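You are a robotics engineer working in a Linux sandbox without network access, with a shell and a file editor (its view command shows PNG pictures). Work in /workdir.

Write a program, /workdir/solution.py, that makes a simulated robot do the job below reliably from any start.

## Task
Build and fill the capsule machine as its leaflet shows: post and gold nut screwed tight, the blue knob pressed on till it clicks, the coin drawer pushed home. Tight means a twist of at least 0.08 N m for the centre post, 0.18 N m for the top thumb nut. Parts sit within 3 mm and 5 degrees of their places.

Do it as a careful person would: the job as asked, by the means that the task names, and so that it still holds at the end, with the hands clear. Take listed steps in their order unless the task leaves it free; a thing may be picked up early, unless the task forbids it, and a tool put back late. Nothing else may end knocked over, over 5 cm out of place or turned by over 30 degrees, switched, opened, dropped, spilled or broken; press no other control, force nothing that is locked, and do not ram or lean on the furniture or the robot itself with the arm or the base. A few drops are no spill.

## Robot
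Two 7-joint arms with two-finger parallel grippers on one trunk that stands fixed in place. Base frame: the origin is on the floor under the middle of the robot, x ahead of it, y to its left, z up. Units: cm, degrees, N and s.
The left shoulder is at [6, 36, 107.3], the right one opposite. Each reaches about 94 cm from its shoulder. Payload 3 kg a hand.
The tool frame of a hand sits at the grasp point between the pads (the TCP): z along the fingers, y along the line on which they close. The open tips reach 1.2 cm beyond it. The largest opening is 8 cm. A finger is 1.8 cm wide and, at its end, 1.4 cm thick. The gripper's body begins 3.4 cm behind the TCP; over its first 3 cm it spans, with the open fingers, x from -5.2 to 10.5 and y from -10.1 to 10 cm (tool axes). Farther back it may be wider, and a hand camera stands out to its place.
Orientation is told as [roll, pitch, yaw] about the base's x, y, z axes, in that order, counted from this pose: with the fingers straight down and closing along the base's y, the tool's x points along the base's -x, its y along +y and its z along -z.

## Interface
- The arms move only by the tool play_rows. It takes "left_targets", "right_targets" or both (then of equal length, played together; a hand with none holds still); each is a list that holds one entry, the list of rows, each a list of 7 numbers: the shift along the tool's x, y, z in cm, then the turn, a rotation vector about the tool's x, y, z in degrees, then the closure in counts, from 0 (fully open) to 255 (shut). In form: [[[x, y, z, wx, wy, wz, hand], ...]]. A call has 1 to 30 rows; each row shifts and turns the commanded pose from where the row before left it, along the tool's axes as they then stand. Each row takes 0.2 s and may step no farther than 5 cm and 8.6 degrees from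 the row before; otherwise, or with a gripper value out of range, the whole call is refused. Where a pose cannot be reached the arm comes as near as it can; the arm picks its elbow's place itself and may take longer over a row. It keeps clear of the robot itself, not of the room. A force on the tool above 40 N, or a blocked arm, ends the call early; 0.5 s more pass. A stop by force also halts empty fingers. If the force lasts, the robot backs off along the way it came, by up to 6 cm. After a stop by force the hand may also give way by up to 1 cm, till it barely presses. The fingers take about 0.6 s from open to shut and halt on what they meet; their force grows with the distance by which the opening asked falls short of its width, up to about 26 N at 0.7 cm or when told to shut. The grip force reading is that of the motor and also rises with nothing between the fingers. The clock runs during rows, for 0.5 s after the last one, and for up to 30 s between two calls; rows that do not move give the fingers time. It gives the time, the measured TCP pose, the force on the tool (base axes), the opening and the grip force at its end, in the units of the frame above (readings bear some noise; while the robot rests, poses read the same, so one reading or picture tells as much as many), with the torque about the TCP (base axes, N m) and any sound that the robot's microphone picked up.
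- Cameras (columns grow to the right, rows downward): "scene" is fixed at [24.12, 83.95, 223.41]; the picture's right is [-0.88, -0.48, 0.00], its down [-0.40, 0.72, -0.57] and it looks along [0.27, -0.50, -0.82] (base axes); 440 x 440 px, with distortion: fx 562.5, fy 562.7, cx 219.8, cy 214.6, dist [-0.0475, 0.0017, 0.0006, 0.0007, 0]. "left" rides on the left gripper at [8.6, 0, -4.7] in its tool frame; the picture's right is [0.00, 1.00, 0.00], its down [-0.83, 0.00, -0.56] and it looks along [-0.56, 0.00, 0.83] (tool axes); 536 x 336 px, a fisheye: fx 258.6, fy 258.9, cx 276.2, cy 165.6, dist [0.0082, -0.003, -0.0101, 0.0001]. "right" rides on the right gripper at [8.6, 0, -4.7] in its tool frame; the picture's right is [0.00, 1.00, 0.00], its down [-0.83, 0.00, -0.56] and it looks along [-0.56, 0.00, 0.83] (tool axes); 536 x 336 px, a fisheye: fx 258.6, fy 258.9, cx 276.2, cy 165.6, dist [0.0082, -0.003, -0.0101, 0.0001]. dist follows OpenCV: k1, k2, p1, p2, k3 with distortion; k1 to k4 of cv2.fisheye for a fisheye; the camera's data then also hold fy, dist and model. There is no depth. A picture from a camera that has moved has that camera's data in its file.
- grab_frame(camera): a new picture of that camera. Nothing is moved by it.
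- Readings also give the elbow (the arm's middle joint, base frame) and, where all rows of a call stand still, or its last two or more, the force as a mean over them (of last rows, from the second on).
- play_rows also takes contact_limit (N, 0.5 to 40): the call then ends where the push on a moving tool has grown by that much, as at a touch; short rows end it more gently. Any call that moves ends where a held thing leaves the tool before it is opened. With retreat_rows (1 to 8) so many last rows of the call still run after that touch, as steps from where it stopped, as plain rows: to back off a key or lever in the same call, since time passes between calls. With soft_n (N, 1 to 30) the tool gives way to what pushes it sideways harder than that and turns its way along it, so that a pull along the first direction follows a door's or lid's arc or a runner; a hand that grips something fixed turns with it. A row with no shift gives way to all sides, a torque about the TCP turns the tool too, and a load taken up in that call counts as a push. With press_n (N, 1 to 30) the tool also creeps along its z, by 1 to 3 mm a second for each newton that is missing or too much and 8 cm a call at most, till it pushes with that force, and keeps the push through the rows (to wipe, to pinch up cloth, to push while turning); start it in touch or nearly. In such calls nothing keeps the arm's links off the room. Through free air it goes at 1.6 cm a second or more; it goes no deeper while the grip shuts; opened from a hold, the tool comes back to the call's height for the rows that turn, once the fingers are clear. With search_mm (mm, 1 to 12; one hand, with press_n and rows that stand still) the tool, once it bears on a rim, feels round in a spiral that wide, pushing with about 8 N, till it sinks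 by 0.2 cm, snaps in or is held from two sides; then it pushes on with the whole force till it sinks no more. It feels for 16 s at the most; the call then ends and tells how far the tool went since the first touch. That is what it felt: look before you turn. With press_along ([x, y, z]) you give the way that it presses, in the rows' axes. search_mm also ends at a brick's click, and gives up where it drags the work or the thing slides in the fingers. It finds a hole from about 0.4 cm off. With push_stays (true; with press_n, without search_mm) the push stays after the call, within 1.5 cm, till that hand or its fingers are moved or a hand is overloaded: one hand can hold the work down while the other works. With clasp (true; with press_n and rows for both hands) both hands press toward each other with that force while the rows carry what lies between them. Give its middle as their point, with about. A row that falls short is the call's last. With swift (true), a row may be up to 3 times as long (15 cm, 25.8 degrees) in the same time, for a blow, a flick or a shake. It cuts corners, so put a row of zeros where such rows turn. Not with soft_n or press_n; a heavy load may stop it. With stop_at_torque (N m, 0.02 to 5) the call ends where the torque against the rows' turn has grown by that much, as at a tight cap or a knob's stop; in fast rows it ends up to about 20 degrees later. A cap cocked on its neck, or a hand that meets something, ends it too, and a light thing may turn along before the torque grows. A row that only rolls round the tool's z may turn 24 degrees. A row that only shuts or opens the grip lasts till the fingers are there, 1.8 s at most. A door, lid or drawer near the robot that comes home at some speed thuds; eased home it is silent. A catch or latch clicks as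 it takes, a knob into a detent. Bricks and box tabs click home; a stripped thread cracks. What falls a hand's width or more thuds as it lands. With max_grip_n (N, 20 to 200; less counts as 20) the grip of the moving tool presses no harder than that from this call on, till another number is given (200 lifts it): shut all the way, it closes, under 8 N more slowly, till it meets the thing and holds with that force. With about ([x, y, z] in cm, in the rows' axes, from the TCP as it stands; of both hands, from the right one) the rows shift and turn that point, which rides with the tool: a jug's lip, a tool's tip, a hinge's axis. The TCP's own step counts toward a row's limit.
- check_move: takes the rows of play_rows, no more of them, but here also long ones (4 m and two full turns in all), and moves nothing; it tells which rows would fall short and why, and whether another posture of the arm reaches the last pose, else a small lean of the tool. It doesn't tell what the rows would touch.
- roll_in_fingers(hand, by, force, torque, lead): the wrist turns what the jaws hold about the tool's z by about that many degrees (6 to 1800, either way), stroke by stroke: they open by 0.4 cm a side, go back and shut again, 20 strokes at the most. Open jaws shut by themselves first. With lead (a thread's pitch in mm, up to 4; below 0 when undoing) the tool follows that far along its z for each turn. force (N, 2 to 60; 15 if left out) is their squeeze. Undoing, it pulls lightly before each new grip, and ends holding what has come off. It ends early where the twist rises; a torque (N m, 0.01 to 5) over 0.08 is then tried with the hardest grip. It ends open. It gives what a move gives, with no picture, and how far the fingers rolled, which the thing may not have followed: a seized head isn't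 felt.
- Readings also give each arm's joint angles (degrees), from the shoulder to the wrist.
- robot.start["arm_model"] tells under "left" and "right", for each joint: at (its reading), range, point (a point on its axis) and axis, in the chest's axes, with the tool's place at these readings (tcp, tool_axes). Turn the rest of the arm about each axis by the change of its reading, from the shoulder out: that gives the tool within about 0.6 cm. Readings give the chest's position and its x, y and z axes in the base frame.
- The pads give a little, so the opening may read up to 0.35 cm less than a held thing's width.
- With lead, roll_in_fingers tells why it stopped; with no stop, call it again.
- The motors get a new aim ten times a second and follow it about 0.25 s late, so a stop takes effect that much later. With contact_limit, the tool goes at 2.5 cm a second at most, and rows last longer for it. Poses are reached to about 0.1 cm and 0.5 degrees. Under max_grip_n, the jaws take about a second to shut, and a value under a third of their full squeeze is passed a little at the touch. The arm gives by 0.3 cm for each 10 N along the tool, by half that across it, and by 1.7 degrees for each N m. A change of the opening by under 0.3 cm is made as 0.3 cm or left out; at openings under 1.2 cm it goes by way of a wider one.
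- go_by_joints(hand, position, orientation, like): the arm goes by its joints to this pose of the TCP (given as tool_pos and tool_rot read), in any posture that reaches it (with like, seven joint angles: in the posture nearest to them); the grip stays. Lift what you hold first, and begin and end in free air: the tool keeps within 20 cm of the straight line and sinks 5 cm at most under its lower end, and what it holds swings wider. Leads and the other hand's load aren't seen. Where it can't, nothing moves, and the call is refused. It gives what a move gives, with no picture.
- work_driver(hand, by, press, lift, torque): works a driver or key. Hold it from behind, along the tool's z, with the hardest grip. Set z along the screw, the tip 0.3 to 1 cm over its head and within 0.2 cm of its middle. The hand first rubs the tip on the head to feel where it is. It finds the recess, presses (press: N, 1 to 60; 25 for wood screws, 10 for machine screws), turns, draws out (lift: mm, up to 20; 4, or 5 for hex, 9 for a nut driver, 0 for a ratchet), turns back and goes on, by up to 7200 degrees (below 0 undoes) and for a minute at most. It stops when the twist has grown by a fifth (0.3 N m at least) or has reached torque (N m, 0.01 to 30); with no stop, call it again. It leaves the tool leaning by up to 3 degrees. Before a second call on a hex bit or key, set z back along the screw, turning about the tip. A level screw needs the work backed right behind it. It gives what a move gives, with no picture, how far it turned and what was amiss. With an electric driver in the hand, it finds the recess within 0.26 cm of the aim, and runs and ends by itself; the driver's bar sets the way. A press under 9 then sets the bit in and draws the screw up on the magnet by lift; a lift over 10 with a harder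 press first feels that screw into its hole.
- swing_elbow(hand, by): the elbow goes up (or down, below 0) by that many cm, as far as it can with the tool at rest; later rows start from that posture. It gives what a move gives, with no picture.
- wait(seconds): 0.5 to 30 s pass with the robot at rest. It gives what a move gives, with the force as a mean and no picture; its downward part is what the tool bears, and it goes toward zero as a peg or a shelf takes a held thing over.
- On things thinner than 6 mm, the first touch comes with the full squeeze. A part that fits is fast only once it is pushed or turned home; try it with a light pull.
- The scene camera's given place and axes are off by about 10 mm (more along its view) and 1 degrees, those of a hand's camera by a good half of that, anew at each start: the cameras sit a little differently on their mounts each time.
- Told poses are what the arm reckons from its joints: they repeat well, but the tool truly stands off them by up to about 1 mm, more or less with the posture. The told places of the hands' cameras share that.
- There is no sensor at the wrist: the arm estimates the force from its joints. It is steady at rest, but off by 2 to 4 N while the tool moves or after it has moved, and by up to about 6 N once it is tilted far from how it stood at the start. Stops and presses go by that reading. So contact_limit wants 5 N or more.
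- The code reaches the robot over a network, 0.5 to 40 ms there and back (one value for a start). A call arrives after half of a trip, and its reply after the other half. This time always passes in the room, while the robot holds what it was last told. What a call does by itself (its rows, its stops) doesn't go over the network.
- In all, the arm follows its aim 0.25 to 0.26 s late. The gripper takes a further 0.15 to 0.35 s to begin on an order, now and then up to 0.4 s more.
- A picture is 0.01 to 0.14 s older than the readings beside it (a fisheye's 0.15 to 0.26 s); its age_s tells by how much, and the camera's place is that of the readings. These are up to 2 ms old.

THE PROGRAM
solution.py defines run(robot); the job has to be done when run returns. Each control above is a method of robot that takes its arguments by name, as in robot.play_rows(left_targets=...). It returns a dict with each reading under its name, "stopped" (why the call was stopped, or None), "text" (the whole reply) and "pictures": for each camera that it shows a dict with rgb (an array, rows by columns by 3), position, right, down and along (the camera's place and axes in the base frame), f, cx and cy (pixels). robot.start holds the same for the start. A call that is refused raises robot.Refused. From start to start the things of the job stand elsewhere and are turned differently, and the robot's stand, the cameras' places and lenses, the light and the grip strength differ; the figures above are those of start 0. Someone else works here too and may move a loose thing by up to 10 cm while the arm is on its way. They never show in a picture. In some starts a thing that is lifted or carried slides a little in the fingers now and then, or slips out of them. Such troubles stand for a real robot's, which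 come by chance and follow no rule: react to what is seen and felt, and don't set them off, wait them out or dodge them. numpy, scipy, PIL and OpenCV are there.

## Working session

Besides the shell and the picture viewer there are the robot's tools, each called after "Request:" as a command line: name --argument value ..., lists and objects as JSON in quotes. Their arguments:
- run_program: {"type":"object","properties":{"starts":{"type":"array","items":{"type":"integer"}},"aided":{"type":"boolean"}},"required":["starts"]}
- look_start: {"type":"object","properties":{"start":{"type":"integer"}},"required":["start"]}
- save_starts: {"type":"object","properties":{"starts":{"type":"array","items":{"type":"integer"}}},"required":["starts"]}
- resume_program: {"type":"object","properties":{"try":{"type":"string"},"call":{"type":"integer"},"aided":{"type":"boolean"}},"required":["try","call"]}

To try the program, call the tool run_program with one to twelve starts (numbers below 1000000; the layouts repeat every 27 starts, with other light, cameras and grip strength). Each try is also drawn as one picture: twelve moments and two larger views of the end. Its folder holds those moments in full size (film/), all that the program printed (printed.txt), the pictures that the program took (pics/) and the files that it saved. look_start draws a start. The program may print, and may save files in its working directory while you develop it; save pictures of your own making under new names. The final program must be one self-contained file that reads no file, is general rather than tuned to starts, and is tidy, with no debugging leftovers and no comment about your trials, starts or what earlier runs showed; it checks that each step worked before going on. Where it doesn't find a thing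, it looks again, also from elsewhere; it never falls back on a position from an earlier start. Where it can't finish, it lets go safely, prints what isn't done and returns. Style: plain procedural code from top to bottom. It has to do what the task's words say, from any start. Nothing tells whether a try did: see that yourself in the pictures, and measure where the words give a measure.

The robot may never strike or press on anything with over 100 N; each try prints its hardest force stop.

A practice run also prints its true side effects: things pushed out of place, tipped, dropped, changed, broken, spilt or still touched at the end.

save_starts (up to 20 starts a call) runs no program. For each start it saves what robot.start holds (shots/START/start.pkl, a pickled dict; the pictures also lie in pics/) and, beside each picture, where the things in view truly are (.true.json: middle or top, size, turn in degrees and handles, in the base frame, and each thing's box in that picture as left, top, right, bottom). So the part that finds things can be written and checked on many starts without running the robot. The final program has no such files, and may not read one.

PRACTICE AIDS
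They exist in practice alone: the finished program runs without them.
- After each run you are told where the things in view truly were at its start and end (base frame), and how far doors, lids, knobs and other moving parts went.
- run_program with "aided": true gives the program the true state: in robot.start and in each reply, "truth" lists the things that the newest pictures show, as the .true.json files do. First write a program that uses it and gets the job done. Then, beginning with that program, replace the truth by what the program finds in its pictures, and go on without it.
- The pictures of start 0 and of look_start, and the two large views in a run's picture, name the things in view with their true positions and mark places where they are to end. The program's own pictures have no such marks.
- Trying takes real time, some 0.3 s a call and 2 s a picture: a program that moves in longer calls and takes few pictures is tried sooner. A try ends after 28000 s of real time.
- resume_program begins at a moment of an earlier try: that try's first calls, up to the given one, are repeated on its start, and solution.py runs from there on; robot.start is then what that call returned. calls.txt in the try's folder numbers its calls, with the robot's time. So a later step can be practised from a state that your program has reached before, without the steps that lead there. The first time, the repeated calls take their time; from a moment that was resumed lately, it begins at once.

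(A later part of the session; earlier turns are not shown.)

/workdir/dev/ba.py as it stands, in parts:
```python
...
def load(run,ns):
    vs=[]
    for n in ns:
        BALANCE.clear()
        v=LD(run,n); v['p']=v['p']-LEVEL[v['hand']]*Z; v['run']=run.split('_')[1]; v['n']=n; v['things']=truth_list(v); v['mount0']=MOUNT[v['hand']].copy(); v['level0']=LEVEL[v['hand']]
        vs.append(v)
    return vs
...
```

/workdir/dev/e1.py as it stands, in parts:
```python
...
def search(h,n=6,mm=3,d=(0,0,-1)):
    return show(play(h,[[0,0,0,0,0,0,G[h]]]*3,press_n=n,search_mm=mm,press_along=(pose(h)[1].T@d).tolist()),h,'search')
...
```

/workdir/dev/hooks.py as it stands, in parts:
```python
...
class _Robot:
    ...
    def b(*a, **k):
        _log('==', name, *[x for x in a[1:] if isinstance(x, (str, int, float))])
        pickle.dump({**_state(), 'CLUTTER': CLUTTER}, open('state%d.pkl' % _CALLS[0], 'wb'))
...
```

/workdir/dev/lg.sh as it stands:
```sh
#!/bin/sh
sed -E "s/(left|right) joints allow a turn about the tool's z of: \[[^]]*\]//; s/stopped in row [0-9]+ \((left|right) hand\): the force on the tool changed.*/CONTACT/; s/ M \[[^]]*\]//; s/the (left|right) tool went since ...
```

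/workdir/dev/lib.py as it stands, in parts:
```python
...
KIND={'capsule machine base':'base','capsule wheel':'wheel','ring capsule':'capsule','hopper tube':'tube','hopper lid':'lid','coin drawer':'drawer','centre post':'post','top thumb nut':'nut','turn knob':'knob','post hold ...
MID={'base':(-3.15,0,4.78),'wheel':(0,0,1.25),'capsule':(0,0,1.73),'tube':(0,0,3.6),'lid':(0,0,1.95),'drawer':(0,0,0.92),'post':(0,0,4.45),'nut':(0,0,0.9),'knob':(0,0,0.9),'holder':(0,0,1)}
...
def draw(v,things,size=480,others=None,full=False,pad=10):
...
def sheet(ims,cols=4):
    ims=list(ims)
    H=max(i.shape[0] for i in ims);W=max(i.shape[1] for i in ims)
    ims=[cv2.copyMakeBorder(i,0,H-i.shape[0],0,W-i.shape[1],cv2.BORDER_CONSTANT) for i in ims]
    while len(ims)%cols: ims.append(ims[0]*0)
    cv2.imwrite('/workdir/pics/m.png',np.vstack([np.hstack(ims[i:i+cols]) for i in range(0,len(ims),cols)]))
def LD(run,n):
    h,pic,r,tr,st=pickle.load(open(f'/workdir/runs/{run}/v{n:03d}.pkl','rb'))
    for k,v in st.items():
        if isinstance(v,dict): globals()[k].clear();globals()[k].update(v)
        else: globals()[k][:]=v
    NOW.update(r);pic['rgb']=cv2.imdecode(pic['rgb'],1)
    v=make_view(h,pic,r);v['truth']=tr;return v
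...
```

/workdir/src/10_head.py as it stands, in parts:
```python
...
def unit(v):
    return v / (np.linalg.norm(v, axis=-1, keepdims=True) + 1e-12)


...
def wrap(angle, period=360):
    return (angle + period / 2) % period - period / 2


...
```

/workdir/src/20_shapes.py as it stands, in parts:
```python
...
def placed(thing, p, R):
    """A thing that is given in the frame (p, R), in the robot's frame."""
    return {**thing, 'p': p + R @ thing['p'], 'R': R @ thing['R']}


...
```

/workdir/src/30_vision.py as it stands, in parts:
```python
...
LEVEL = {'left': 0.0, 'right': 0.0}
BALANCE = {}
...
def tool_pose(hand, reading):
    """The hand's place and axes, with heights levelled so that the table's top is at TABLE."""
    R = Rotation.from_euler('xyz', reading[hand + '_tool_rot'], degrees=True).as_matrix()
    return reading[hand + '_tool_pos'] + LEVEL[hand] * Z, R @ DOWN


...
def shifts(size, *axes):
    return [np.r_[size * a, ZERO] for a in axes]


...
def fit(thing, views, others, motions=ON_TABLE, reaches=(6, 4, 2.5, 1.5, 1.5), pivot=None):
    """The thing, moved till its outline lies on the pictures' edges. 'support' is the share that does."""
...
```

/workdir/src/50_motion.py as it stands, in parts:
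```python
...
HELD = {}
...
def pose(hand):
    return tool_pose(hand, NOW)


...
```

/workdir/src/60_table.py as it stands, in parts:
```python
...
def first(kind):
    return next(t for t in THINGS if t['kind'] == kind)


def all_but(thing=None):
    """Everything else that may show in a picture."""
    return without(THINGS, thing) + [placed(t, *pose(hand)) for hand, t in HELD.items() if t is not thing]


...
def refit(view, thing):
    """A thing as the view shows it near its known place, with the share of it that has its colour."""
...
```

View /workdir/pics/m.png

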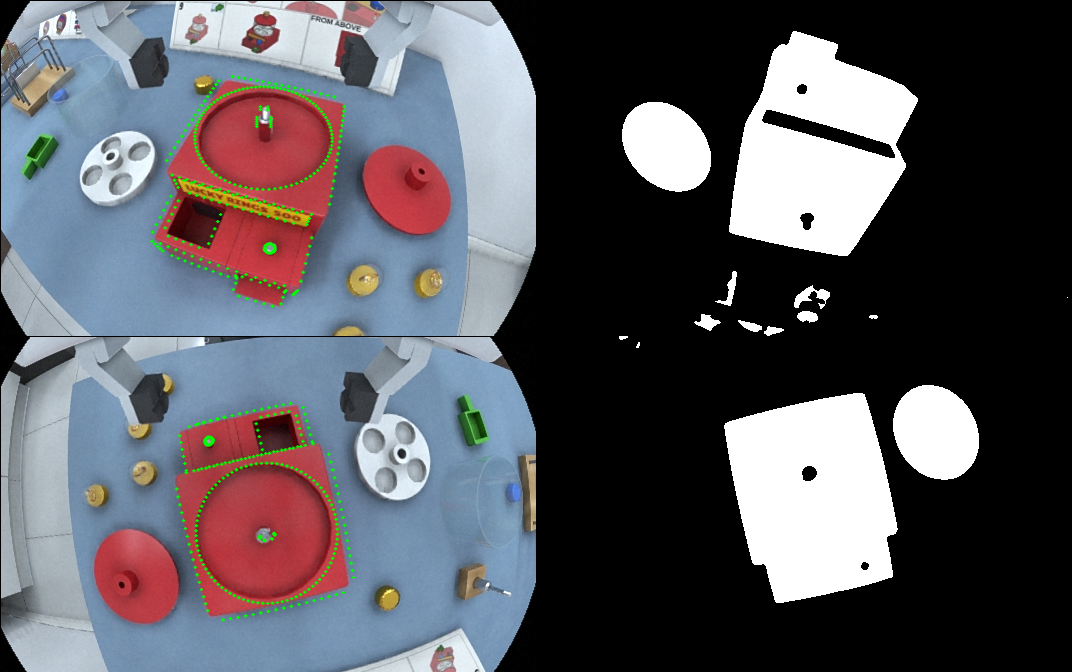

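```bash
cd /workdir; dev/lg.sh runs/022_start4/log.txt 200 | grep -vE "look [0-9]+ (left|right) \[[^]]*\]$" | head -120
```

```text
   0.0 #0 == survey
  23.4 #16   calib right 0.89 err [-0.08  0.02 -0.06] dyaw -0 [-0.71  0.55  0.72 -0.68 -0.25 -0.92]
  30.4 #22   calib right 0.90 err [-0.09  0.02 -0.07] dyaw -0 [-0.66  0.57  0.72 -0.61 -0.39 -0.73]
  59.1 #38   calib left 0.93 err [-0.12 -0.02 -0.03] dyaw -0 [ 0.1  -0.08  0.09 -0.73  0.39  0.03]
  69.5 #47   calib left 0.94 err [-0.12 -0.03 -0.04] dyaw -0 [ 0.14 -0.01  0.09 -0.55  0.3   0.28]
  69.5 #47   stock cpu 5.2 LOST [] [('base', [78.3, -6.3]), ('lid', [81.9, -22.4]), ('wheel', [70.4, 9.7]), ('drawer', [60.8, 25.5]), ('knob', [72.5, 23.1]), ('holder', [77.9, 33.3]), ('post', [77.9, 
  69.5 #47 == look_around
  69.5 #47 == draw_base_near
  69.5 #47 == seat_part wheel
  85.5 #49   plan wheel [70.44  9.71 74.  ] right yaw -14 tilt 10 room 2.0 cpu 2.9
  91.8 #53      refit wheel sup 0.85 seen 297 match 0.98 moved [0.11 0.03 0.  ] err [0.05 0.03 0.05] dyaw -1
  91.8 #53      refit tube sup 0.88 seen 89 match 1.00 moved [0.31 0.26 0.  ] err [0.33 0.23 0.  ]
  96.1 #56   held w 2.18 off [-0.03  0.   -0.02] err [0.08 0.14 0.05] dyaw -1
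 100.3 #60    look 17 right [78.29 -6.32 87.59] held err [ 0.11 -0.02 -0.02] dyaw -0
 100.3 #60      refit base sup 0.90 seen 93 match 0.94 moved [0.08 0.06 0.  ] err [-0.04  0.04 -0.02] dyaw -0
 101.9 #62   over seat [0. 0. 6.] yaw -20
 101.9 #63     play right {'contact_limit': 6} [78.43, -6.21, 82.61] F [0.1, -1.5, 0.2] w 2.18 CONTACT
 105.3 #63   lowered; short [-0.03 -0.01 -0.  ]
 108.5 #67   seated wheel err [-0.02  0.01  0.05] dyaw 1 | base err [-0.06  0.05 -0.02] dyaw -0
 108.5 #67 == seat_part capsule
 108.5 #68   plan capsule [ 57.78 -14.17  74.  ] right yaw 0 tilt -0 room 2.0 cpu 7.3
 120.7 #72      refit capsule sup 0.98 seen 54 match 0.89 moved [0.08 0.07 0.  ] err [ 0.06 -0.    0.03]
 124.8 #75   held w 2.64 off [-0.03  0.    0.01] err [0.06 0.03 0.03]
 129.9 #79    look 20 right [75.71 -8.45 86.64] held err [-0.06 -0.02 -0.09]
 129.9 #79      refit base sup 0.88 seen 240 match 0.94 moved [-0.06 -0.02  0.  ] err [-0.12  0.03 -0.02] dyaw -0
 129.9 #79   over seat [-2.4 -2.4  6.4] yaw 41
 129.9 #80     play right {'contact_limit': 6} [75.74, -8.44, 82.79] F [0.1, -0.7, -0.1] w 2.64 CONTACT
 132.8 #80   lowered; short [-0.02 -0.02  0.02]
 136.4 #84   seated capsule err [-0.04 -0.    0.03] | base err [-0.11  0.05 -0.02] dyaw -0
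 136.4 #84 == seat_part capsule
 136.4 #85   plan capsule [ 64.38 -18.59  74.  ] right yaw 15 tilt -0 room 2.0 cpu 6.1
 146.9 #89      refit capsule sup 0.91 seen 54 match 0.82 moved [0.06 0.07 0.  ] err [0.04 0.08 0.03]
 152.1 #92   held w 2.61 off [-0.01  0.   -0.06] err [ 0.07 -0.03  0.03]
 158.3 #96    look 23 right [76.11 -3.6  86.59] held err [ 0.01 -0.01 -0.07]
 158.3 #96      refit base sup 0.91 seen 172 match 0.92 moved [-0.02 -0.05  0.  ] err [-0.13 -0.01 -0.02] dyaw -0
 159.1 #97   over seat [-2.4  2.4  6.4] yaw 116
 159.1 #98     play right {'contact_limit': 6} [76.17, -3.71, 82.72] F [-1.4, -0.9, 0.6] w 2.61 CONTACT
 162.0 #98   lowered; short [-0.06  0.04  0.02]
 165.5 #102   seated capsule err [0.03 0.06 0.03] | base err [-0.1   0.02 -0.02] dyaw -0
 165.5 #102 == seat_part capsule
 165.5 #103   plan capsule [ 70.31 -18.93  74.  ] right yaw 60 tilt 10 room 2.0 cpu 4.3
 175.1 #107      refit capsule sup 0.81 seen 54 match 0.84 moved [0.02 0.1  0.  ] err [-0.06  0.07  0.03]
 179.8 #110   held w 2.67 off [-0.09  0.   -0.05] err [-0.06  0.06  0.03]
 185.6 #114    look 26 right [80.56 -8.7  86.57] held err [ 0.03 -0.05  0.02] tilt 0/1
 185.6 #114   !slid err [-0.2   0.1   0.17] tilt 3/1
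 185.6 #114      refit base sup 0.81 seen 119 match 0.92 moved [0.07 0.04 0.  ] err [-0.03  0.06 -0.02] dyaw -0
 187.3 #116   over seat [ 2.4 -2.4  6.4] yaw -34
 187.3 #117     play right {'contact_limit': 6} [80.79, -8.77, 83.54] F [-0.6, -1.5, 0.9] w 2.61 CONTACT
 190.8 #119    look 27 right [80.82 -8.82 83.62] held err [-0.21  0.17  0.21] tilt 0/3
 190.8 #120     play right {'press_n': 6, 'search_mm': 3} [80.58, -8.79, 82.88] F [-0.5, -0.7, 2.1] w 2.61 went: [-0.24, 0.02, -0.68]  it sank and bears again, or is held from two sides; the commanded
 197.1 #121     play right {'contact_limit': 6} [80.58, -8.78, 82.88] F [-0.3, -1.1, 1.5] w 2.61 CONTACT
 199.3 #123    look 28 right [80.59 -8.77 82.93] held err [-0.14  0.12  0.22] tilt 0/2
 199.3 #123   !slid err [-0.41  0.31  0.34] tilt 1/2
 199.3 #124     play right {'contact_limit': 6} [80.6, -8.76, 82.88] F [0.5, -1.3, 1.5] w 2.61 CONTACT
 201.6 #126    look 29 right [80.6  -8.76 82.93] held err [-0.5   0.32  0.34] tilt 1/2
 201.6 #127     play right {'press_n': 6, 'search_mm': 3} [80.77, -8.58, 82.82] F [-1.2, -1.2, 1.2] w 2.61 went: [0.16, 0.14, -0.04]  it sank and bears again, or is held from two sides; the commanded 
 211.4 #127 !! Setback in lower it would not go down on to its seat
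 211.4 #127 == recover
 213.1 #128 == look_around
 213.1 #128 == seat_part capsule
 213.1 #128 == stand_aside right
 219.1 #132    look 30 right [62.36  9.81 79.11] held err [-0.47  0.26  0.32]
 219.1 #132   !slid err [-0.15  0.07  0.16] tilt 1/0
 219.1 #133     play right {'contact_limit': 6} [62.21, 9.88, 76.43] F [0.4, -2.3, 0.3] w 2.61 CONTACT
 225.3 #137      refit nut sup 0.87 seen 23 match 0.37 moved [ 0.06 -0.05  0.  ] err [0.1  0.01 0.  ]
 225.3 #137      refit capsule sup 0.89 seen 54 match 0.89 moved [ 0.24 -0.09  0.  ] err [0.04 0.05 0.03]
 225.3 #137 !! Setback in bring_over_seat the hand can't take it to its seat
 225.3 #137 == recover
 227.6 #139 == look_around
 227.6 #139 == seat_part capsule
 227.6 #140   plan capsule [62.34  9.85 74.  ] right yaw -30 tilt -10 room 2.0 cpu 3.7
 235.7 #144      refit capsule sup 0.91 seen 54 match 0.86 moved [-0.05  0.02  0.  ] err [-0.01  0.07  0.03]
 240.4 #147   held w 2.61 off [ 0.   0.  -0.1] err [0.   0.1  0.03]
 248.2 #151    look 33 right [80.48 -8.91 86.54] held err [-0.03  0.    0.42]
 248.2 #151   !slid err [ 0.08 -0.07  0.26] tilt 4/0
 248.2 #151      refit base sup 0.86 seen 145 match 0.90 moved [-0.   -0.07  0.  ] err [-0.03  0.01 -0.02] dyaw -0
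 249.2 #152   over seat [ 2.4 -2.4  6.4] yaw 146
 249.2 #153     play right {'contact_limit': 6} [80.56, -8.78, 83.92] F [-0.2, -0.5, -1.4] w 2.57 CONTACT
 252.7 #155    look 34 right [80.58 -8.79 83.97] held err [ 0.14 -0.03  0.29] tilt 0/4
 252.7 #156     play right {'press_n': 6, 'search_mm': 3} [80.47, -9.12, 83.27] F [0.8, -1.3, 2.1] w 2.57 went: [-0.1, -0.33, -0.63]  it sank and bears again, or is held from two sides; the commanded 
 258.5 #157     play right {'contact_limit': 6} [80.48, -9.11, 83.27] F [1.0, -0.8, 1.4] w 2.57 CONTACT
 260.6 #159    look 35 right [80.49 -9.11 83.32] held err [ 0.15 -0.05  0.24] tilt 0/8
 260.6 #159   !slid err [ 0.24 -0.11  0.31] tilt 5/8
 260.6 #160     play right {'contact_limit': 6} [80.51, -9.1, 83.27] F [1.5, -1.1, 1.5] w 2.57 CONTACT
 262.9 #162    look 36 right [80.51 -9.1  83.32] held err [ 0.16 -0.1   0.31] tilt 5/8
 262.9 #163     play right {'press_n': 6, 'search_mm': 3} [80.69, -9.19, 83.23] F [-1.5, -2.3, 1.4] w 2.57 went: [0.19, -0.08, -0.01]  it sank and bears again, or is held from two sides; the commanded
 269.5 #163 !! Setback in lower it would not go down on to its seat
 269.5 #163 == recover
 271.0 #164 == look_around
 271.0 #164 == seat_part capsule
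 274.3 #168    look 37 right [80.49 -8.58 86.62] held err [ 0.19 -0.11  0.33] tilt 0/1
 274.3 #168      refit base sup 0.88 seen 144 match 0.90 moved [ 0.1  -0.06  0.  ] err [-0.03 -0.04 -0.02] dyaw 0
 277.4 #172   over seat [ 2.4 -2.4  6.4] yaw 146
 277.4 #173     play right {'contact_limit': 6} [80.5, -8.66, 83.93] F [0.1, -0.8, 1.2] w 2.57 CONTACT
 280.6 #175    look 38 right [80.5  -8.67 83.98] held err [ 0.2  -0.1   0.29] tilt 0/1
 280.6 #176     play right {'press_n': 6, 'search_mm': 3} [80.52, -8.95, 83.13] F [-0.5, -1.0, 0.5] w 2.57 went: [-0.01, -0.27, -0.78]  it sank and bears again, or is held from two sides; the commande
 284.9 #177     play right {'contact_limit': 6} [80.53, -8.95, 83.13] F [-1.2, 0.0, 0.4] w 2.57 CONTACT
 286.9 #179    look 39 right [80.53 -8.95 83.18] held err [ 0.13 -0.08  0.29] tilt 0/1
 286.9 #180     play right {'press_n': 6, 'search_mm': 3} [80.73, -9.08, 83.14] F [0.0, -1.8, 1.6] w 2.57 went: [0.18, -0.15, 0.0]  it sank and bears again, or is held from two sides; the commanded po
 294.4 #181     play right {'contact_limit': 6} [80.74, -9.06, 83.14] F [-0.2, -1.2, 0.9] w 2.57 CONTACT
 296.5 #183    look 40 right [80.74 -9.06 83.19] held err [ 0.15 -0.08  0.3 ] tilt 1/1
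 296.5 #184     play right {'press_n': 6, 'search_mm': 3} [80.47, -9.19, 83.13] F [0.4, -1.9, 0.6] w 2.57 went: [-0.28, -0.14, 0.0]  it sank and bears again, or is held from two sides; the commanded p
 304.8 #184 !! Setback in lower it would not go down on to its seat
 304.8 #184 == recover
 306.3 #185 == look_around
 306.3 #185 == seat_part capsule
 309.4 #189    look 41 right [80.52 -8.69 86.66] held err [ 0.22 -0.12  0.37] tilt 0/1
 309.4 #189      refit base sup 0.86 seen 146 match 0.89 moved [ 0.09 -0.16  0.  ] err [-0.03 -0.07 -0.02] dyaw -0
 311.7 #192   over seat [ 2.4 -2.4  6.4] yaw 145
 311.7 #193     play right {'contact_limit': 6} [80.55, -8.86, 83.91] F [-0.3, -0.7, 0.6] w 2.57 CONTACT
 315.0 #195    look 42 right [80.56 -8.89 83.96] held err [ 0.16 -0.12  0.27] tilt 0/1
 315.0 #195   !slid err [ 0.12 -0.1   0.32] tilt 5/1
 315.0 #196     play right {'contact_limit': 6} [80.6, -8.87, 83.91] F [0.2, -1.5, -0.6] w 2.57 CONTACT
 317.3 #198    look 43 right [80.6  -8.87 83.96] held err [ 0.16 -0.08  0.42] tilt 5/1
 317.3 #199     play right {'press_n': 6, 'search_mm': 3} [80.6, -9.14, 83.15] F [0.3, -0.1, 1.3] w 2.57 went: [-0.02, -0.27, -0.78]  it sank and bears again, or is held from two sides; the commanded 
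 321.5 #200     play right {'contact_limit': 6} [80.61, -9.14, 83.15] F [-0.3, -0.2, 1.0] w 2.57 CONTACT
 323.6 #202    look 44 right [80.61 -9.14 83.2 ] held err [ 0.18 -0.05  0.36] tilt 5/0
 323.6 #203     play right {'press_n': 6, 'search_mm': 3} [80.82, -9.32, 83.12] F [-0.7, -0.7, 1.4] w 2.57 went: [0.18, -0.19, 0.01]  it sank and bears again, or is held from two sides; the commanded 
 330.4 #203 !! Setback in lower it would not go down on to its seat
 330.4 #203 == recover
```

```bash
cd /workdir; cat > /tmp/a.py <<'E'
exec(open('/workdir/dev/lib.py').read())
ims=[]
for run,n in [('022_start4',20),('022_start4',26),('022_start4',33),('022_start4',37)]:
    v=LD(run,n); h=v['hand']; t=placed(HELD[h],*pose(h)); oth=all_but(HELD[h])
    c=[u for u in v['truth'] if u['name']=='ring capsule']; u=min(c,key=lambda u:np.linalg.norm(t['p']-u['centre']))
    T={**t,'p':np.array(u['centre'])-1.73*Z,'R':np.eye(3)}
    f=fit(t,[v],oth,shifts(0.1,Z)+shifts(0.02,pose(h)[1][:,1]),(3,2,1.5),pose(h)[0])
    print(n,f['support'],f['seen'],f['p']-t['p'],T['p']-t['p'],pose(h)[1][2])
    ims.append(draw(v,[t],400,oth,pad=25)); ims.append(draw(v,[f],400,oth,pad=25))
sheet(ims,4)
E
python3 /tmp/a.py
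```

```text
20 0.8888888888888888 36 [-0.02  0.03  0.09] [0.06 0.01 0.09] [-0.01  0.01 -1.  ]
26 0.5526315789473685 38 [ 0.01  0.01 -0.05] [-0.02  0.06 -0.02] [-0.18 -0.01 -0.98]
33 0.2727272727272727 33 [-0.   -0.   -0.02] [ 0.02 -0.01 -0.42] [ 0.18 -0.01 -0.98]
37 0.6470588235294118 34 [-0.   -0.    0.09] [-0.19  0.11 -0.33] [ 0.2  -0.   -0.98]
```

View /workdir/pics/m.png

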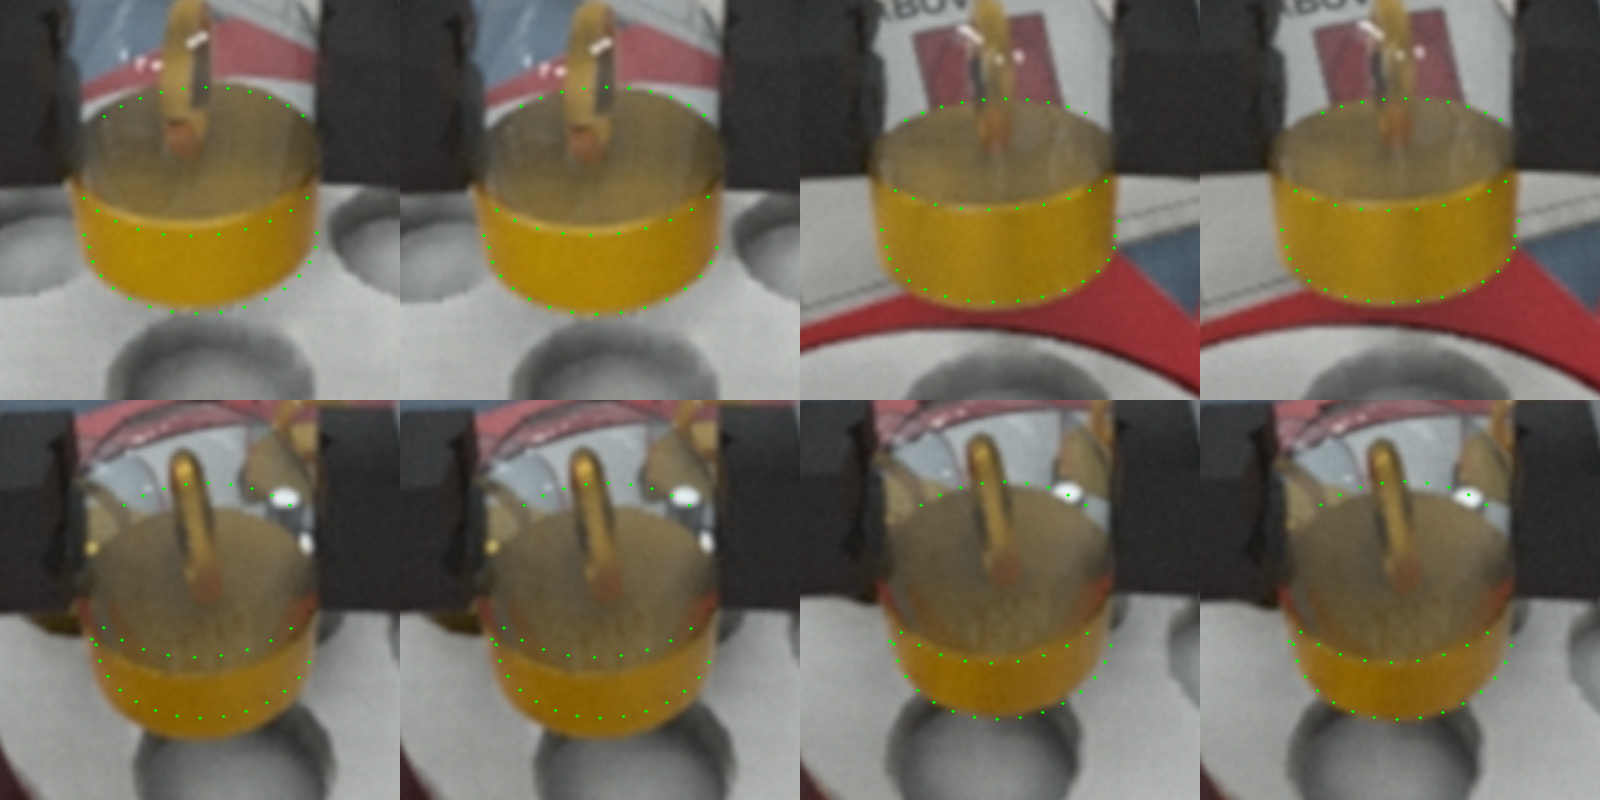

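```bash
cd /workdir; cat > /tmp/a.py <<'E'
exec(open('/workdir/dev/lib.py').read())
import os
for s in [2,3,4,5,6,7,8,9,10,11,12]:
    run=f'022_start{s}'
    for f in sorted(glob.glob(f'/workdir/runs/{run}/v*.pkl')):
        h,pic,r,trr,st=pickle.load(open(f,'rb'))
        if h not in st['HELD']: last=None; continue
        LEVEL.update(st['LEVEL']); p,R=tool_pose(h,r); t=placed(st['HELD'][h],p,R)
        c=[u for u in trr if KIND.get(u['name'])==t['kind']]
        if not c: continue
        mid=t['p']+t['R']@MID[t['kind']]
        u=min(c,key=lambda u:np.linalg.norm(mid-u['centre']))
        e=np.array(u['centre'])-mid
        xh=unit(R[:,0]*(X+Y)); 
        if last!=t['kind'] and (np.linalg.norm(e)>0.19 or u['tilt']>1): print(s,f[-7:-4],t['kind'],'true-model: x %.2f y %.2f z %.2f'%(e@xh,e@R[:,1],e[2]),'tilt',u['tilt'],'tool tilt %.0f'%np.degrees(np.arcsin(-R[2,0])))
        last=t['kind']
E
python3 /tmp/a.py
```

```text
2 063 tube true-model: x 0.22 y -0.12 z 0.01 tilt 0 tool tilt -45
3 047 tube true-model: x 0.17 y -0.08 z -0.04 tilt 1 tool tilt -45
4 033 capsule true-model: x 0.03 y -0.01 z -0.42 tilt 0 tool tilt -10
5 067 drawer true-model: x 0.20 y 0.01 z 0.01 tilt 0 tool tilt 10
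6 033 wheel true-model: x 0.06 y 0.08 z -0.48 tilt 1 tool tilt -20
6 111 nut true-model: x 0.01 y -0.05 z -0.24 tilt 0 tool tilt 20
7 037 capsule true-model: x 0.23 y -0.00 z -0.01 tilt 0 tool tilt -0
8 051 tube true-model: x 0.22 y -0.04 z -0.09 tilt 1 tool tilt -45
9 040 post true-model: x 0.18 y 0.06 z -0.02 tilt 0 tool tilt -20
11 049 tube true-model: x 0.20 y 0.01 z 0.01 tilt 0 tool tilt -45
12 047 tube true-model: x 0.19 y -0.06 z -0.22 tilt 0 tool tilt -45
```

```bash
cd /workdir; dev/lg.sh runs/022_start12/log.txt 200 | grep -vE "look [0-9]+ (left|right) \[[^]]*\]$" | sed -n '/seat_part nut/,$p' | head -50
```

```text
 555.2 #284 == seat_part nut
 559.1 #286   plan nut [89.    6.96 74.  ] left yaw -180 tilt -45 room 4.8 cpu 0.5
 569.4 #291      refit nut sup 0.71 seen 45 match 0.89 moved [-0.11 -0.1   0.  ] err [-0.   -0.04  0.  ]
 574.1 #294   held w 2.86 off [-0.02 -1.9  -0.06] err [-0.01  1.87 -0.01]
 579.3 #298    look 53 left [72.31 -3.58 94.32] held err [-0.05  0.02  0.01] tilt 0/1
 579.3 #298   !slid err [-0.61  0.11 -0.85] tilt 10/1
 579.3 #298      refit base sup 1.00 seen 12 match 0.93 moved [ 0.09 -0.04  0.  ] err [ 0.02 -0.01 -0.02] dyaw 0
 581.9 #301   over seat [ 0.  0. 17.] yaw 170
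 581.9 #302     play left {'contact_limit': 6} [72.66, -3.59, 93.37] F [1.3, -1.9, 2.2] w 2.86
 583.4 #302   lowered; short [0.04 0.   0.15]
 587.0 #306   !sits not err [-9.28  5.1  16.4 ] tilt 0/90
 589.0 #309   !sits not err [-9.25  5.08 16.4 ] tilt 0/90
 589.9 #310 !! Setback in leave_seated it does not sit where it should
 589.9 #310 == recover
 590.6 #311 == look_around
 638.1 #337   stock cpu 0.4 LOST ['nut'] [('drawer', [66.9, 25.6]), ('knob', [68.8, 35.0]), ('holder', [81.5, 32.2]), ('base', [72.3, -3.5])]
 676.1 #354   stock cpu 0.4 LOST ['nut'] [('drawer', [66.9, 25.6]), ('knob', [68.8, 35.0]), ('holder', [81.5, 32.2]), ('base', [72.3, -3.5])]
 724.2 #380   stock cpu 0.4 LOST ['nut'] [('drawer', [66.9, 25.6]), ('knob', [68.8, 35.0]), ('holder', [81.5, 32.2]), ('base', [72.3, -3.5])]
 763.0 #398   stock cpu 0.4 LOST ['nut'] [('drawer', [66.9, 25.6]), ('knob', [68.8, 35.0]), ('holder', [81.5, 32.2]), ('base', [72.3, -3.5])]
 763.0 #398 !! Unfinished in look_around can't find the nut
 763.0 #398 == withdraw
 769.9 #399 END
```

```bash
cd /workdir; dev/lg.sh runs/022_start9/log.txt 180 | grep -vE "look [0-9]+ (left|right) \[[^]]*\]$" | sed -n '/seat_part tube/,$p' | head -32; echo; dev/lg.sh runs/022_start10/log.txt 330 | grep -vE "look [0-9]+ (left|right) \[[^]]*\]$" | tail -22
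```

```text
 507.1 #243 == seat_part tube
 507.1 #244   plan tube [84.49 25.13 74.  ] left yaw -165 tilt -45 room 2.0 cpu 5.1
 517.8 #248      refit nut sup 0.85 seen 53 match 0.27 moved [-0.15 -0.22  0.  ] err [ 0.04 -0.09  0.  ]
 517.8 #248      refit tube sup 0.62 seen 133 match 1.00 moved [-0.11  0.02  0.  ] err [4.18 8.76 0.  ]
 523.8 #253 !! Setback in shut_on the fingers did not close on it as they should
 523.8 #253 == recover
 527.7 #256 == look_around
 527.7 #256 == seat_part tube
 527.7 #257   plan tube [84.38 25.16 74.  ] left yaw -165 tilt -45 room 2.0 cpu 5.3
 536.6 #261      refit nut sup 0.87 seen 52 match 0.28 moved [-0.13 -0.24  0.  ] err [ 0.06 -0.11  0.  ]
 536.6 #261      refit tube sup 0.70 seen 135 match 1.00 moved [-0.05  0.07  0.  ] err [4.13 8.82 0.  ]
 542.0 #265 !! Setback in shut_on the fingers did not close on it as they should
 542.0 #265 == recover
 545.5 #268 == look_around
 545.5 #268 == seat_part tube
 545.5 #269   plan tube [84.33 25.22 74.  ] left yaw -165 tilt -45 room 2.0 cpu 5.2
 554.6 #273      refit nut sup 0.83 seen 52 match 0.27 moved [-0.12 -0.28  0.  ] err [ 0.07 -0.15  0.  ]
 554.6 #273      refit tube sup 0.60 seen 136 match 1.00 moved [ 0.04 -0.02  0.  ] err [4.17 8.8  0.  ]
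 559.8 #277 !! Setback in shut_on the fingers did not close on it as they should
 559.8 #277 == recover
 562.5 #279 == look_around
 562.5 #279 == seat_part tube
 562.5 #280   plan tube [84.37 25.2  74.  ] left yaw -165 tilt -45 room 2.0 cpu 4.9
 571.8 #284      refit nut sup 0.87 seen 52 match 0.27 moved [-0.12 -0.22  0.  ] err [ 0.06 -0.09  0.  ]
 571.8 #284      refit tube sup 0.60 seen 134 match 1.00 moved [ 0.02 -0.02  0.  ] err [4.19 8.78 0.  ]
 577.0 #288 !! Setback in shut_on the fingers did not close on it as they should
 577.0 #288 == recover
 579.9 #290 == look_around
 579.9 #290 == seat_part tube
 579.9 #291   plan tube [84.39 25.18 74.  ] left yaw -165 tilt -45 room 2.0 cpu 5.0
 588.7 #295      refit nut sup 0.94 seen 52 match 0.29 moved [-0.1 -0.2  0. ] err [ 0.08 -0.07  0.  ]
 588.7 #295      refit tube sup 0.59 seen 133 match 1.00 moved [-0.09  0.06  0.  ] err [4.1  8.84 0.  ]

 213.6 #133      refit capsule sup 0.89 seen 55 match 0.31 moved [ 0.   -0.09  0.  ] err [ 0.03 -0.1   0.03]
 213.6 #133      refit base sup 0.83 seen 254 match 0.96 moved [ 0.05 -0.02  0.  ] err [ 0.   -0.02 -0.02] dyaw 0
 216.6 #137   over seat [-2.4  2.4  6.4] yaw -51
 216.6 #138     play right {'contact_limit': 6} [75.5, -5.36, 83.3] F [0.3, -2.7, -1.0] w 2.59 CONTACT
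 220.2 #140    look 28 right [75.52 -5.33 83.39] held err [ 0.08 -0.01 -0.04] tilt 1/1
 220.2 #141     play right {'press_n': 6, 'search_mm': 3} [75.21, -5.3, 82.81] F [0.7, -0.2, -0.1] w 2.59 went: [-0.33, 0.0, 0.01]  it sank and bears again, or is held from two sides; the commanded pose is now t
 229.2 #141   lowered; short [ 0.22 -0.04  0.01]
 232.9 #145   seated capsule err [-0.01 -0.03  0.03] | base err [-0.01 -0.01 -0.02] dyaw 0
 232.9 #145 == seat_part capsule
 232.9 #146   plan capsule [63.23 -8.32 74.  ] right yaw 180 tilt -20 room 2.0 cpu 4.5
 247.4 #151      refit capsule sup 0.87 seen 53 match 0.29 moved [-0.04 -0.04  0.  ] err [-0.01 -0.06  0.03]
 247.4 #151   stock cpu 0.0 LOST ['capsule'] [('lid', [81.4, -24.0]), ('drawer', [60.8, 21.2]), ('knob', [70.5, 26.7]), ('holder', [83.7, 34.1]), ('post', [83.7, 34.2]), ('capsule', [70.3, -18.8]), ('nut', [84.1, 11.8]), ('tube', [80.6, 24.0]), ('base', [77.9, -7.3])]
 250.4 #154   stock cpu 0.0 LOST ['capsule'] [('lid', [81.4, -24.0]), ('drawer', [60.8, 21.2]), ('knob', [70.5, 26.7]), ('holder', [83.7, 34.1]), ('post', [83.7, 34.2]), ('capsule', [70.3, -18.8]), ('nut', [84.1, 11.8]), ('tube', [80.6, 24.0]), ('base', [77.9, -7.3])]
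 250.4 #154 == look_around
 286.3 #178   stock cpu 0.2 LOST ['capsule'] [('lid', [81.4, -24.0]), ('drawer', [60.8, 21.2]), ('knob', [70.5, 26.7]), ('holder', [83.7, 34.1]), ('post', [83.7, 34.2]), ('capsule', [70.3, -18.8]), ('nut', [84.1, 11.8]), ('tube', [80.6, 24.0]), ('base', [77.9, -7.3])]
 324.8 #196   stock cpu 0.2 LOST ['capsule'] [('lid', [81.4, -24.0]), ('drawer', [60.8, 21.2]), ('knob', [70.5, 26.7]), ('holder', [83.7, 34.1]), ('post', [83.7, 34.2]), ('capsule', [70.3, -18.8]), ('nut', [84.1, 11.8]), ('tube', [80.6, 24.0]), ('base', [77.9, -7.3])]
 348.4 #209     play right {} [58.0, -11.77, 96.18] F [-0.6, -2.2, -2.7] w 4.58 right hand out of reach, approached as far as the arm can: row 1 (row 1: joint 3, 7 at its end (1 is at the sh
 375.7 #226   stock cpu 0.2 LOST ['capsule'] [('lid', [81.4, -24.0]), ('drawer', [60.8, 21.2]), ('knob', [70.5, 26.7]), ('holder', [83.7, 34.1]), ('post', [83.7, 34.2]), ('capsule', [70.3, -18.8]), ('nut', [84.1, 11.8]), ('tube', [80.6, 24.0]), ('base', [77.9, -7.3])]
 416.2 #246   stock cpu 0.2 LOST ['capsule'] [('lid', [81.4, -24.0]), ('drawer', [60.8, 21.2]), ('knob', [70.5, 26.7]), ('holder', [83.7, 34.1]), ('post', [83.7, 34.2]), ('capsule', [70.3, -18.8]), ('nut', [84.1, 11.8]), ('tube', [80.6, 24.0]), ('base', [77.9, -7.3])]
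 416.2 #246 !! Unfinished in look_around can't find the capsule
 416.2 #246 == withdraw
 423.7 #248 END
```

```bash
cd /workdir; dev/lg.sh runs/022_start9/log.txt 180 | grep -E "look [0-9]+" | sed -n '/517.8/p'; cat > /tmp/a.py <<'E'
exec(open('/workdir/dev/lib.py').read())
import re
ims=[]
n=[int(re.search(r'look (\d+)',l).group(1)) for l in open('/workdir/runs/022_start9/log.txt') if l.startswith(' 517.8') and ' look ' in l][0]
v=LD('022_start9',n); print(n,BALANCE)
t=refit(v,first('tube')); ims.append(draw(v,[t],800,all_but(first('tube')),full=True))
ims.append(np.dstack([v['masks']['yellow']*255,v['masks']['wood']*255,v['masks']['table']*255]).astype(np.uint8)[::-1,::-1])
for n in (29,31):
  v=LD('022_start10',n); print(BALANCE)
v=LD('022_start10',31)
ims.append(draw(v,[],800,full=True))
ims.append(np.dstack([v['masks']['yellow']*255,v['masks']['wood']*255,v['masks']['table']*255]).astype(np.uint8)[::-1,::-1])
sheet(ims,2)
E
python3 /tmp/a.py
```

```text
 517.8 #248    look 50 left [83.11 30.61 87.61]
50 {'left': array([1.04, 1.01, 1.02], dtype=float32), 'right': array([0.99, 1.01, 1.07], dtype=float32)}
{'left': array([1.1 , 1.06, 1.06], dtype=float32), 'right': array([1.04, 1.  , 0.97], dtype=float32)}
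{'left': array([1.1 , 1.06, 1.06], dtype=float32), 'right': array([1.04, 1.  , 0.97], dtype=float32)}
```

View /workdir/pics/m.png

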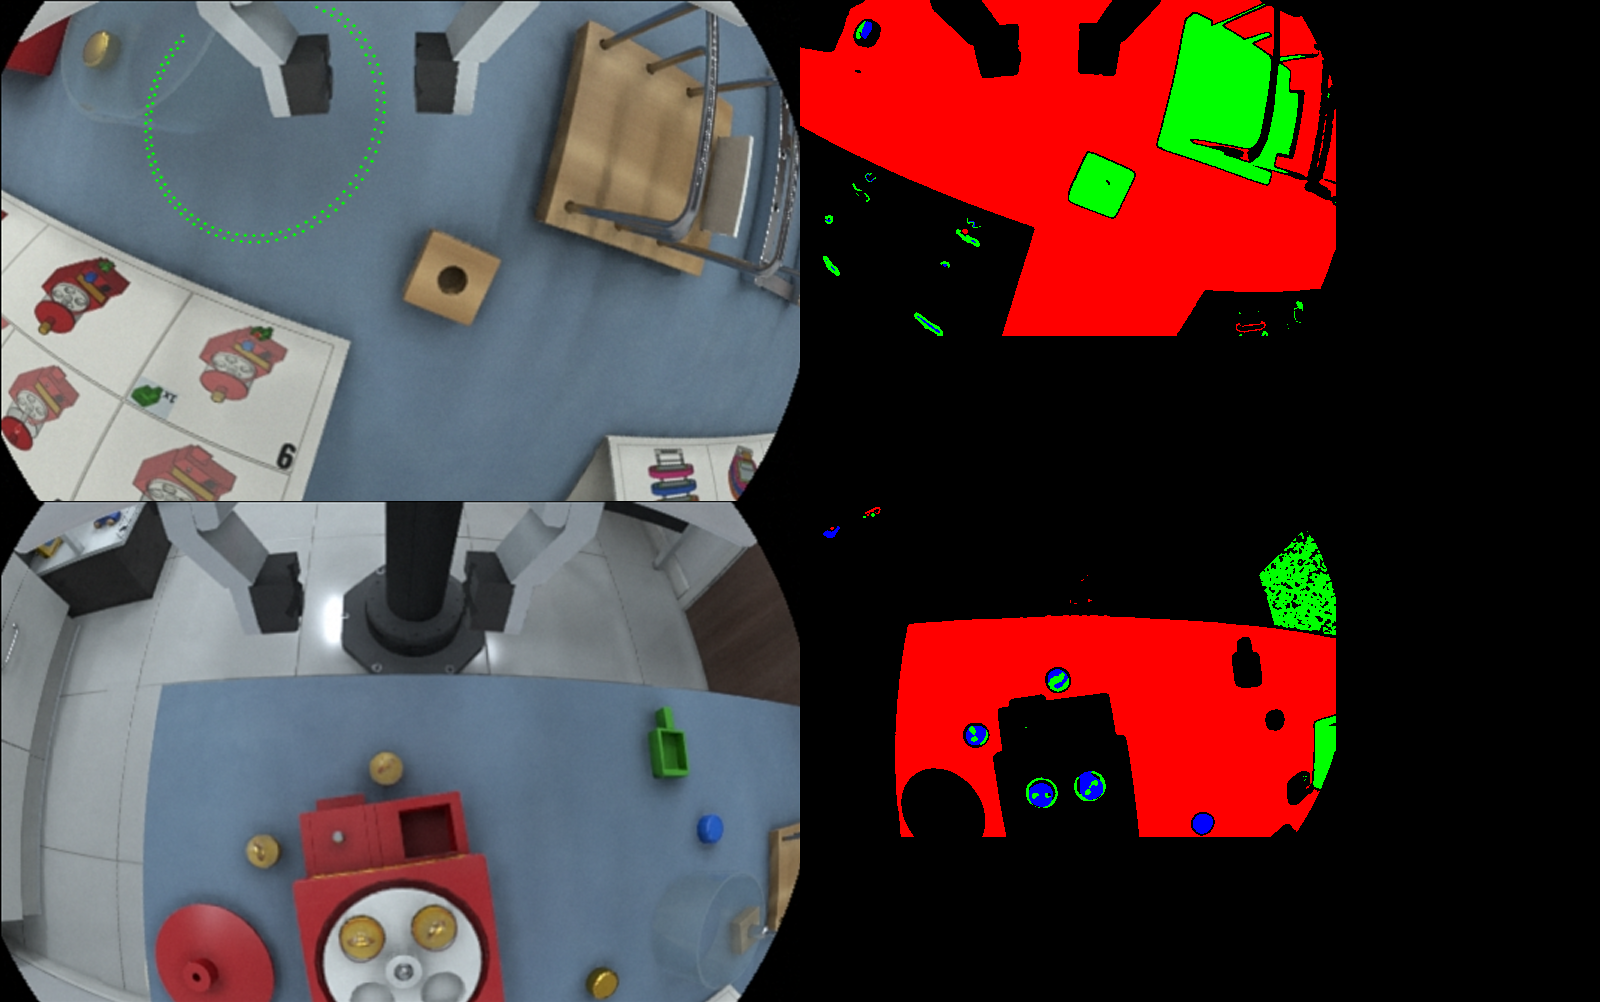

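```bash
cd /workdir; dev/lg.sh runs/022_start7/log.txt 150 | grep -E "calib|!|nut at|roll|seated|lowered" | head -64; cat > /tmp/a.py <<'E'
exec(open('/workdir/dev/lib.py').read())
for s in [2,3,4,5,6,7,8,9,10,11,12]:
    run=f'022_start{s}'; out=[]; last=None
    for f in sorted(glob.glob(f'/workdir/runs/{run}/v*.pkl')):
        h,pic,r,trr,st=pickle.load(open(f,'rb'))
        w=[u for u in trr if KIND.get(u['name'])=='wheel' and abs(u['centre'][2]-81.2)<0.15]; b=[u for u in trr if KIND.get(u['name'])=='base']
        B=[t for t in st['THINGS'] if t['kind']=='base']
        if w and b and B:
            d=int(wrap(w[0]['yaw']-b[0]['yaw'],90))
            if d!=last: out.append(f"{len(B[0]['parts'])}:{d}")
            last=d
    print(s,' '.join(out))
E
python3 /tmp/a.py
```

```text
  62.1 #40   calib right 0.90 err [-0.03  0.01 -0.06] dyaw -0 [-0.21 -0.5   0.95 -0.73  0.31 -0.13]
  69.5 #46   calib right 0.91 err [-0.03  0.01 -0.06] dyaw -0 [-0.17 -0.49  0.95 -0.73  0.19 -0.19]
  98.5 #62   calib left 0.89 err [ 0.01 -0.01 -0.05] dyaw 0 [-0.84  0.2   0.71  0.58 -0.22 -0.55]
 109.0 #71   calib left 0.88 err [ 0.01 -0.01 -0.05] dyaw -0 [-0.81  0.21  0.71  0.62 -0.3  -0.49]
 185.4 #107 !! Setback in shut_on the fingers did not close on it as they should
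 195.6 #114   !locate False
 214.0 #125   !slid err [0.04 0.14 0.18] dyaw 0
 220.5 #130   lowered; short [-0.04 -0.02 -0.22]
 223.8 #134   seated wheel err [-0.01  0.08  0.05] dyaw -0 | base err [ 0.04  0.14 -0.02] dyaw -0
 251.3 #150   lowered; short [ 0.04 -0.01 -0.07]
 254.6 #154   seated capsule err [0.16 0.16 0.03] | base err [-0.01  0.12 -0.02] dyaw -0
 287.3 #171   lowered; short [ 0.19 -0.02 -0.05]
 290.6 #175   seated capsule err [0.14 0.29 0.03] | base err [-0.08  0.06 -0.02] dyaw -0
 310.1 #187   !slid err [-0.15  0.11  0.26] tilt 1/0
 331.2 #197 !! Setback in lower it would not go down on to its seat
 338.9 #202   !slid err [-0.21  0.22  0.27] tilt 0/2
 344.8 #207 !! Setback in bring_over_seat the hand can't take it to its seat
 369.2 #221   !slid err [-0.01  0.03  0.2 ]
 380.4 #229   lowered; short [ 0.03  0.19 -0.18]
 383.7 #233   seated capsule err [0.   0.33 0.03] | base err [-0.17  0.03 -0.02] dyaw 1
 403.4 #245   !slid err [0.05 0.12 0.19]
 413.1 #251   lowered; short [-0.23  0.11 -0.2 ]
 416.4 #255   !sits not err [-0.11  0.43  0.03]
 418.4 #258   seated capsule err [0.07 0.36 0.03] | base err [ 0.14  0.21 -0.02] dyaw 1
 444.7 #274   lowered; short [ 0.07 -0.05 -0.03]
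 448.4 #278   seated post err [ 0.07  0.03 -0.  ] | base err [ 0.02  0.01 -0.02] dyaw 0
 463.8 #287     roll right {'by': 1400, 'force': 15, 'torque': 0.05, 'lead': 1} [76.73, -6.04, 89.83] F [-1.9, -0.6, 0.2] w 1.27 fingers rolled: 530.0
 535.4 #288     roll right {'by': 870.0, 'force': 15, 'torque': 0.05, 'lead': 1} [76.71, -6.01, 89.65] F [-1.8, -0.2, -1.2] w 1.27 fingers rolled: 419
 598.3 #289     roll right {'by': 451.0, 'force': 15, 'torque': 0.05, 'lead': 1} [76.75, -6.02, 89.6] F [-2.1, -0.8, -1.8] w 1.27 fingers rolled: 106.
 735.0 #381   !slid err [-0.11 -0.01  0.13]
 736.0 #382   lowered; short [ 0.07 -0.02 -0.17]
 740.0 #386   seated tube err [0.06 0.05 0.  ] | base err [ 0.11 -0.03 -0.02] dyaw -0
 766.4 #400   !slid err [-0.02  0.12  0.15]
 774.3 #405   lowered; short [-0.05  0.02 -0.22]
 777.6 #409   seated lid err [-0.07  0.13  0.  ] | base err [ 0.08  0.06 -0.02] dyaw -0
 804.6 #426   lowered; short [-0.02  0.01 -0.24]
 807.9 #430   seated nut err [0.02 0.03 0.  ] | base err [ 0.07  0.04 -0.02] dyaw -0
 820.9 #439     roll right {'by': 1800, 'force': 60, 'torque': 0.28, 'lead': 1} [75.46, -7.72, 91.78] F [-1.4, 0.0, -0.4] w 4.56 fingers rolled: 1010.
 890.0 #440     roll right {'by': 1690.0, 'force': 60, 'torque': 0.28, 'lead': 1} [75.46, -7.72, 91.54] F [-1.4, -0.1, -0.3] w 4.56 fingers rolled: 90
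 957.0 #441     roll right {'by': 790.0, 'force': 60, 'torque': 0.28, 'lead': 1} [75.46, -7.74, 91.45] F [-2.2, -0.6, -2.0] w 4.56 fingers rolled: 301
1005.2 #452     roll right {'by': 1800, 'force': 60, 'torque': 0.28, 'lead': 1} [75.5, -7.7, 91.75] F [-1.6, -2.7, -1.9] w 4.58 fingers rolled: 22.0 s
1029.5 #463     roll right {'by': 1800, 'force': 60, 'torque': 0.22, 'lead': 1} [75.41, -7.66, 91.71] F [-1.9, 0.5, -0.5] w 4.48 fingers rolled: 1.0 s
1045.0 #466 !! Setback in screw_nut it does not get tight
1053.2 #476     roll right {'by': 1800, 'force': 60, 'torque': 0.28, 'lead': 1} [75.42, -7.71, 91.73] F [-1.6, -1.6, -1.5] w 4.48 fingers rolled: 1.0 
1075.0 #487     roll right {'by': 1800, 'force': 60, 'torque': 0.28, 'lead': 1} [75.45, -7.72, 91.75] F [-0.9, -1.1, -1.9] w 4.53 fingers rolled: 0.0 
1096.9 #498     roll right {'by': 1800, 'force': 60, 'torque': 0.22, 'lead': 1} [75.41, -7.67, 91.79] F [-1.0, -0.9, -2.8] w 4.58 fingers rolled: 21.0
1124.1 #501 !! Setback in screw_nut it does not get tight
1132.1 #510     roll right {'by': 1800, 'force': 60, 'torque': 0.28, 'lead': 1} [75.42, -7.67, 91.76] F [0.5, -3.1, -0.9] w 4.48 fingers rolled: 1.0 s
1147.6 #513   nut at [ 0.    0.   16.51] err [0.03 0.12 0.11]
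1179.2 #526   !slid err [0.07 0.05 0.04] tilt 3/0
1184.2 #530   lowered; short [-0.02  0.05 -0.16]
1191.4 #536   seated knob err [ 0.13 -0.05  0.02] | base err [ 0.08 -0.05 -0.02] dyaw 0
1223.4 #561   seated drawer err [ 0.12 -0.09 -0.02] dyaw -0 | base err [ 0.11  0.05 -0.02] dyaw -0
2 0:-1 2:0 4:1 6:0 9:1
3 0:-1 1:0 2:-1
4 0:-1 2:0 3:2 3:-8 3:-5 3:-2 3:-5 3:-2 3:-1 3:-4 3:-5
5 0:1 1:0 3:1 6:0
6 0:1 3:3 4:2
7 0:0 1:-1 2:1 2:4 3:-1 3:-6 3:-5 4:-3 6:-4 6:-3 6:-4 9:-3 9:-4 9:-3 10:-4
8 0:0 2:1 2:-2 3:0 6:-1 6:0 6:-1 9:0 10:-1
9 0:0 2:1 6:0
10 0:0
11 0:0 6:1 6:0 6:1 10:0
12 0:0
```

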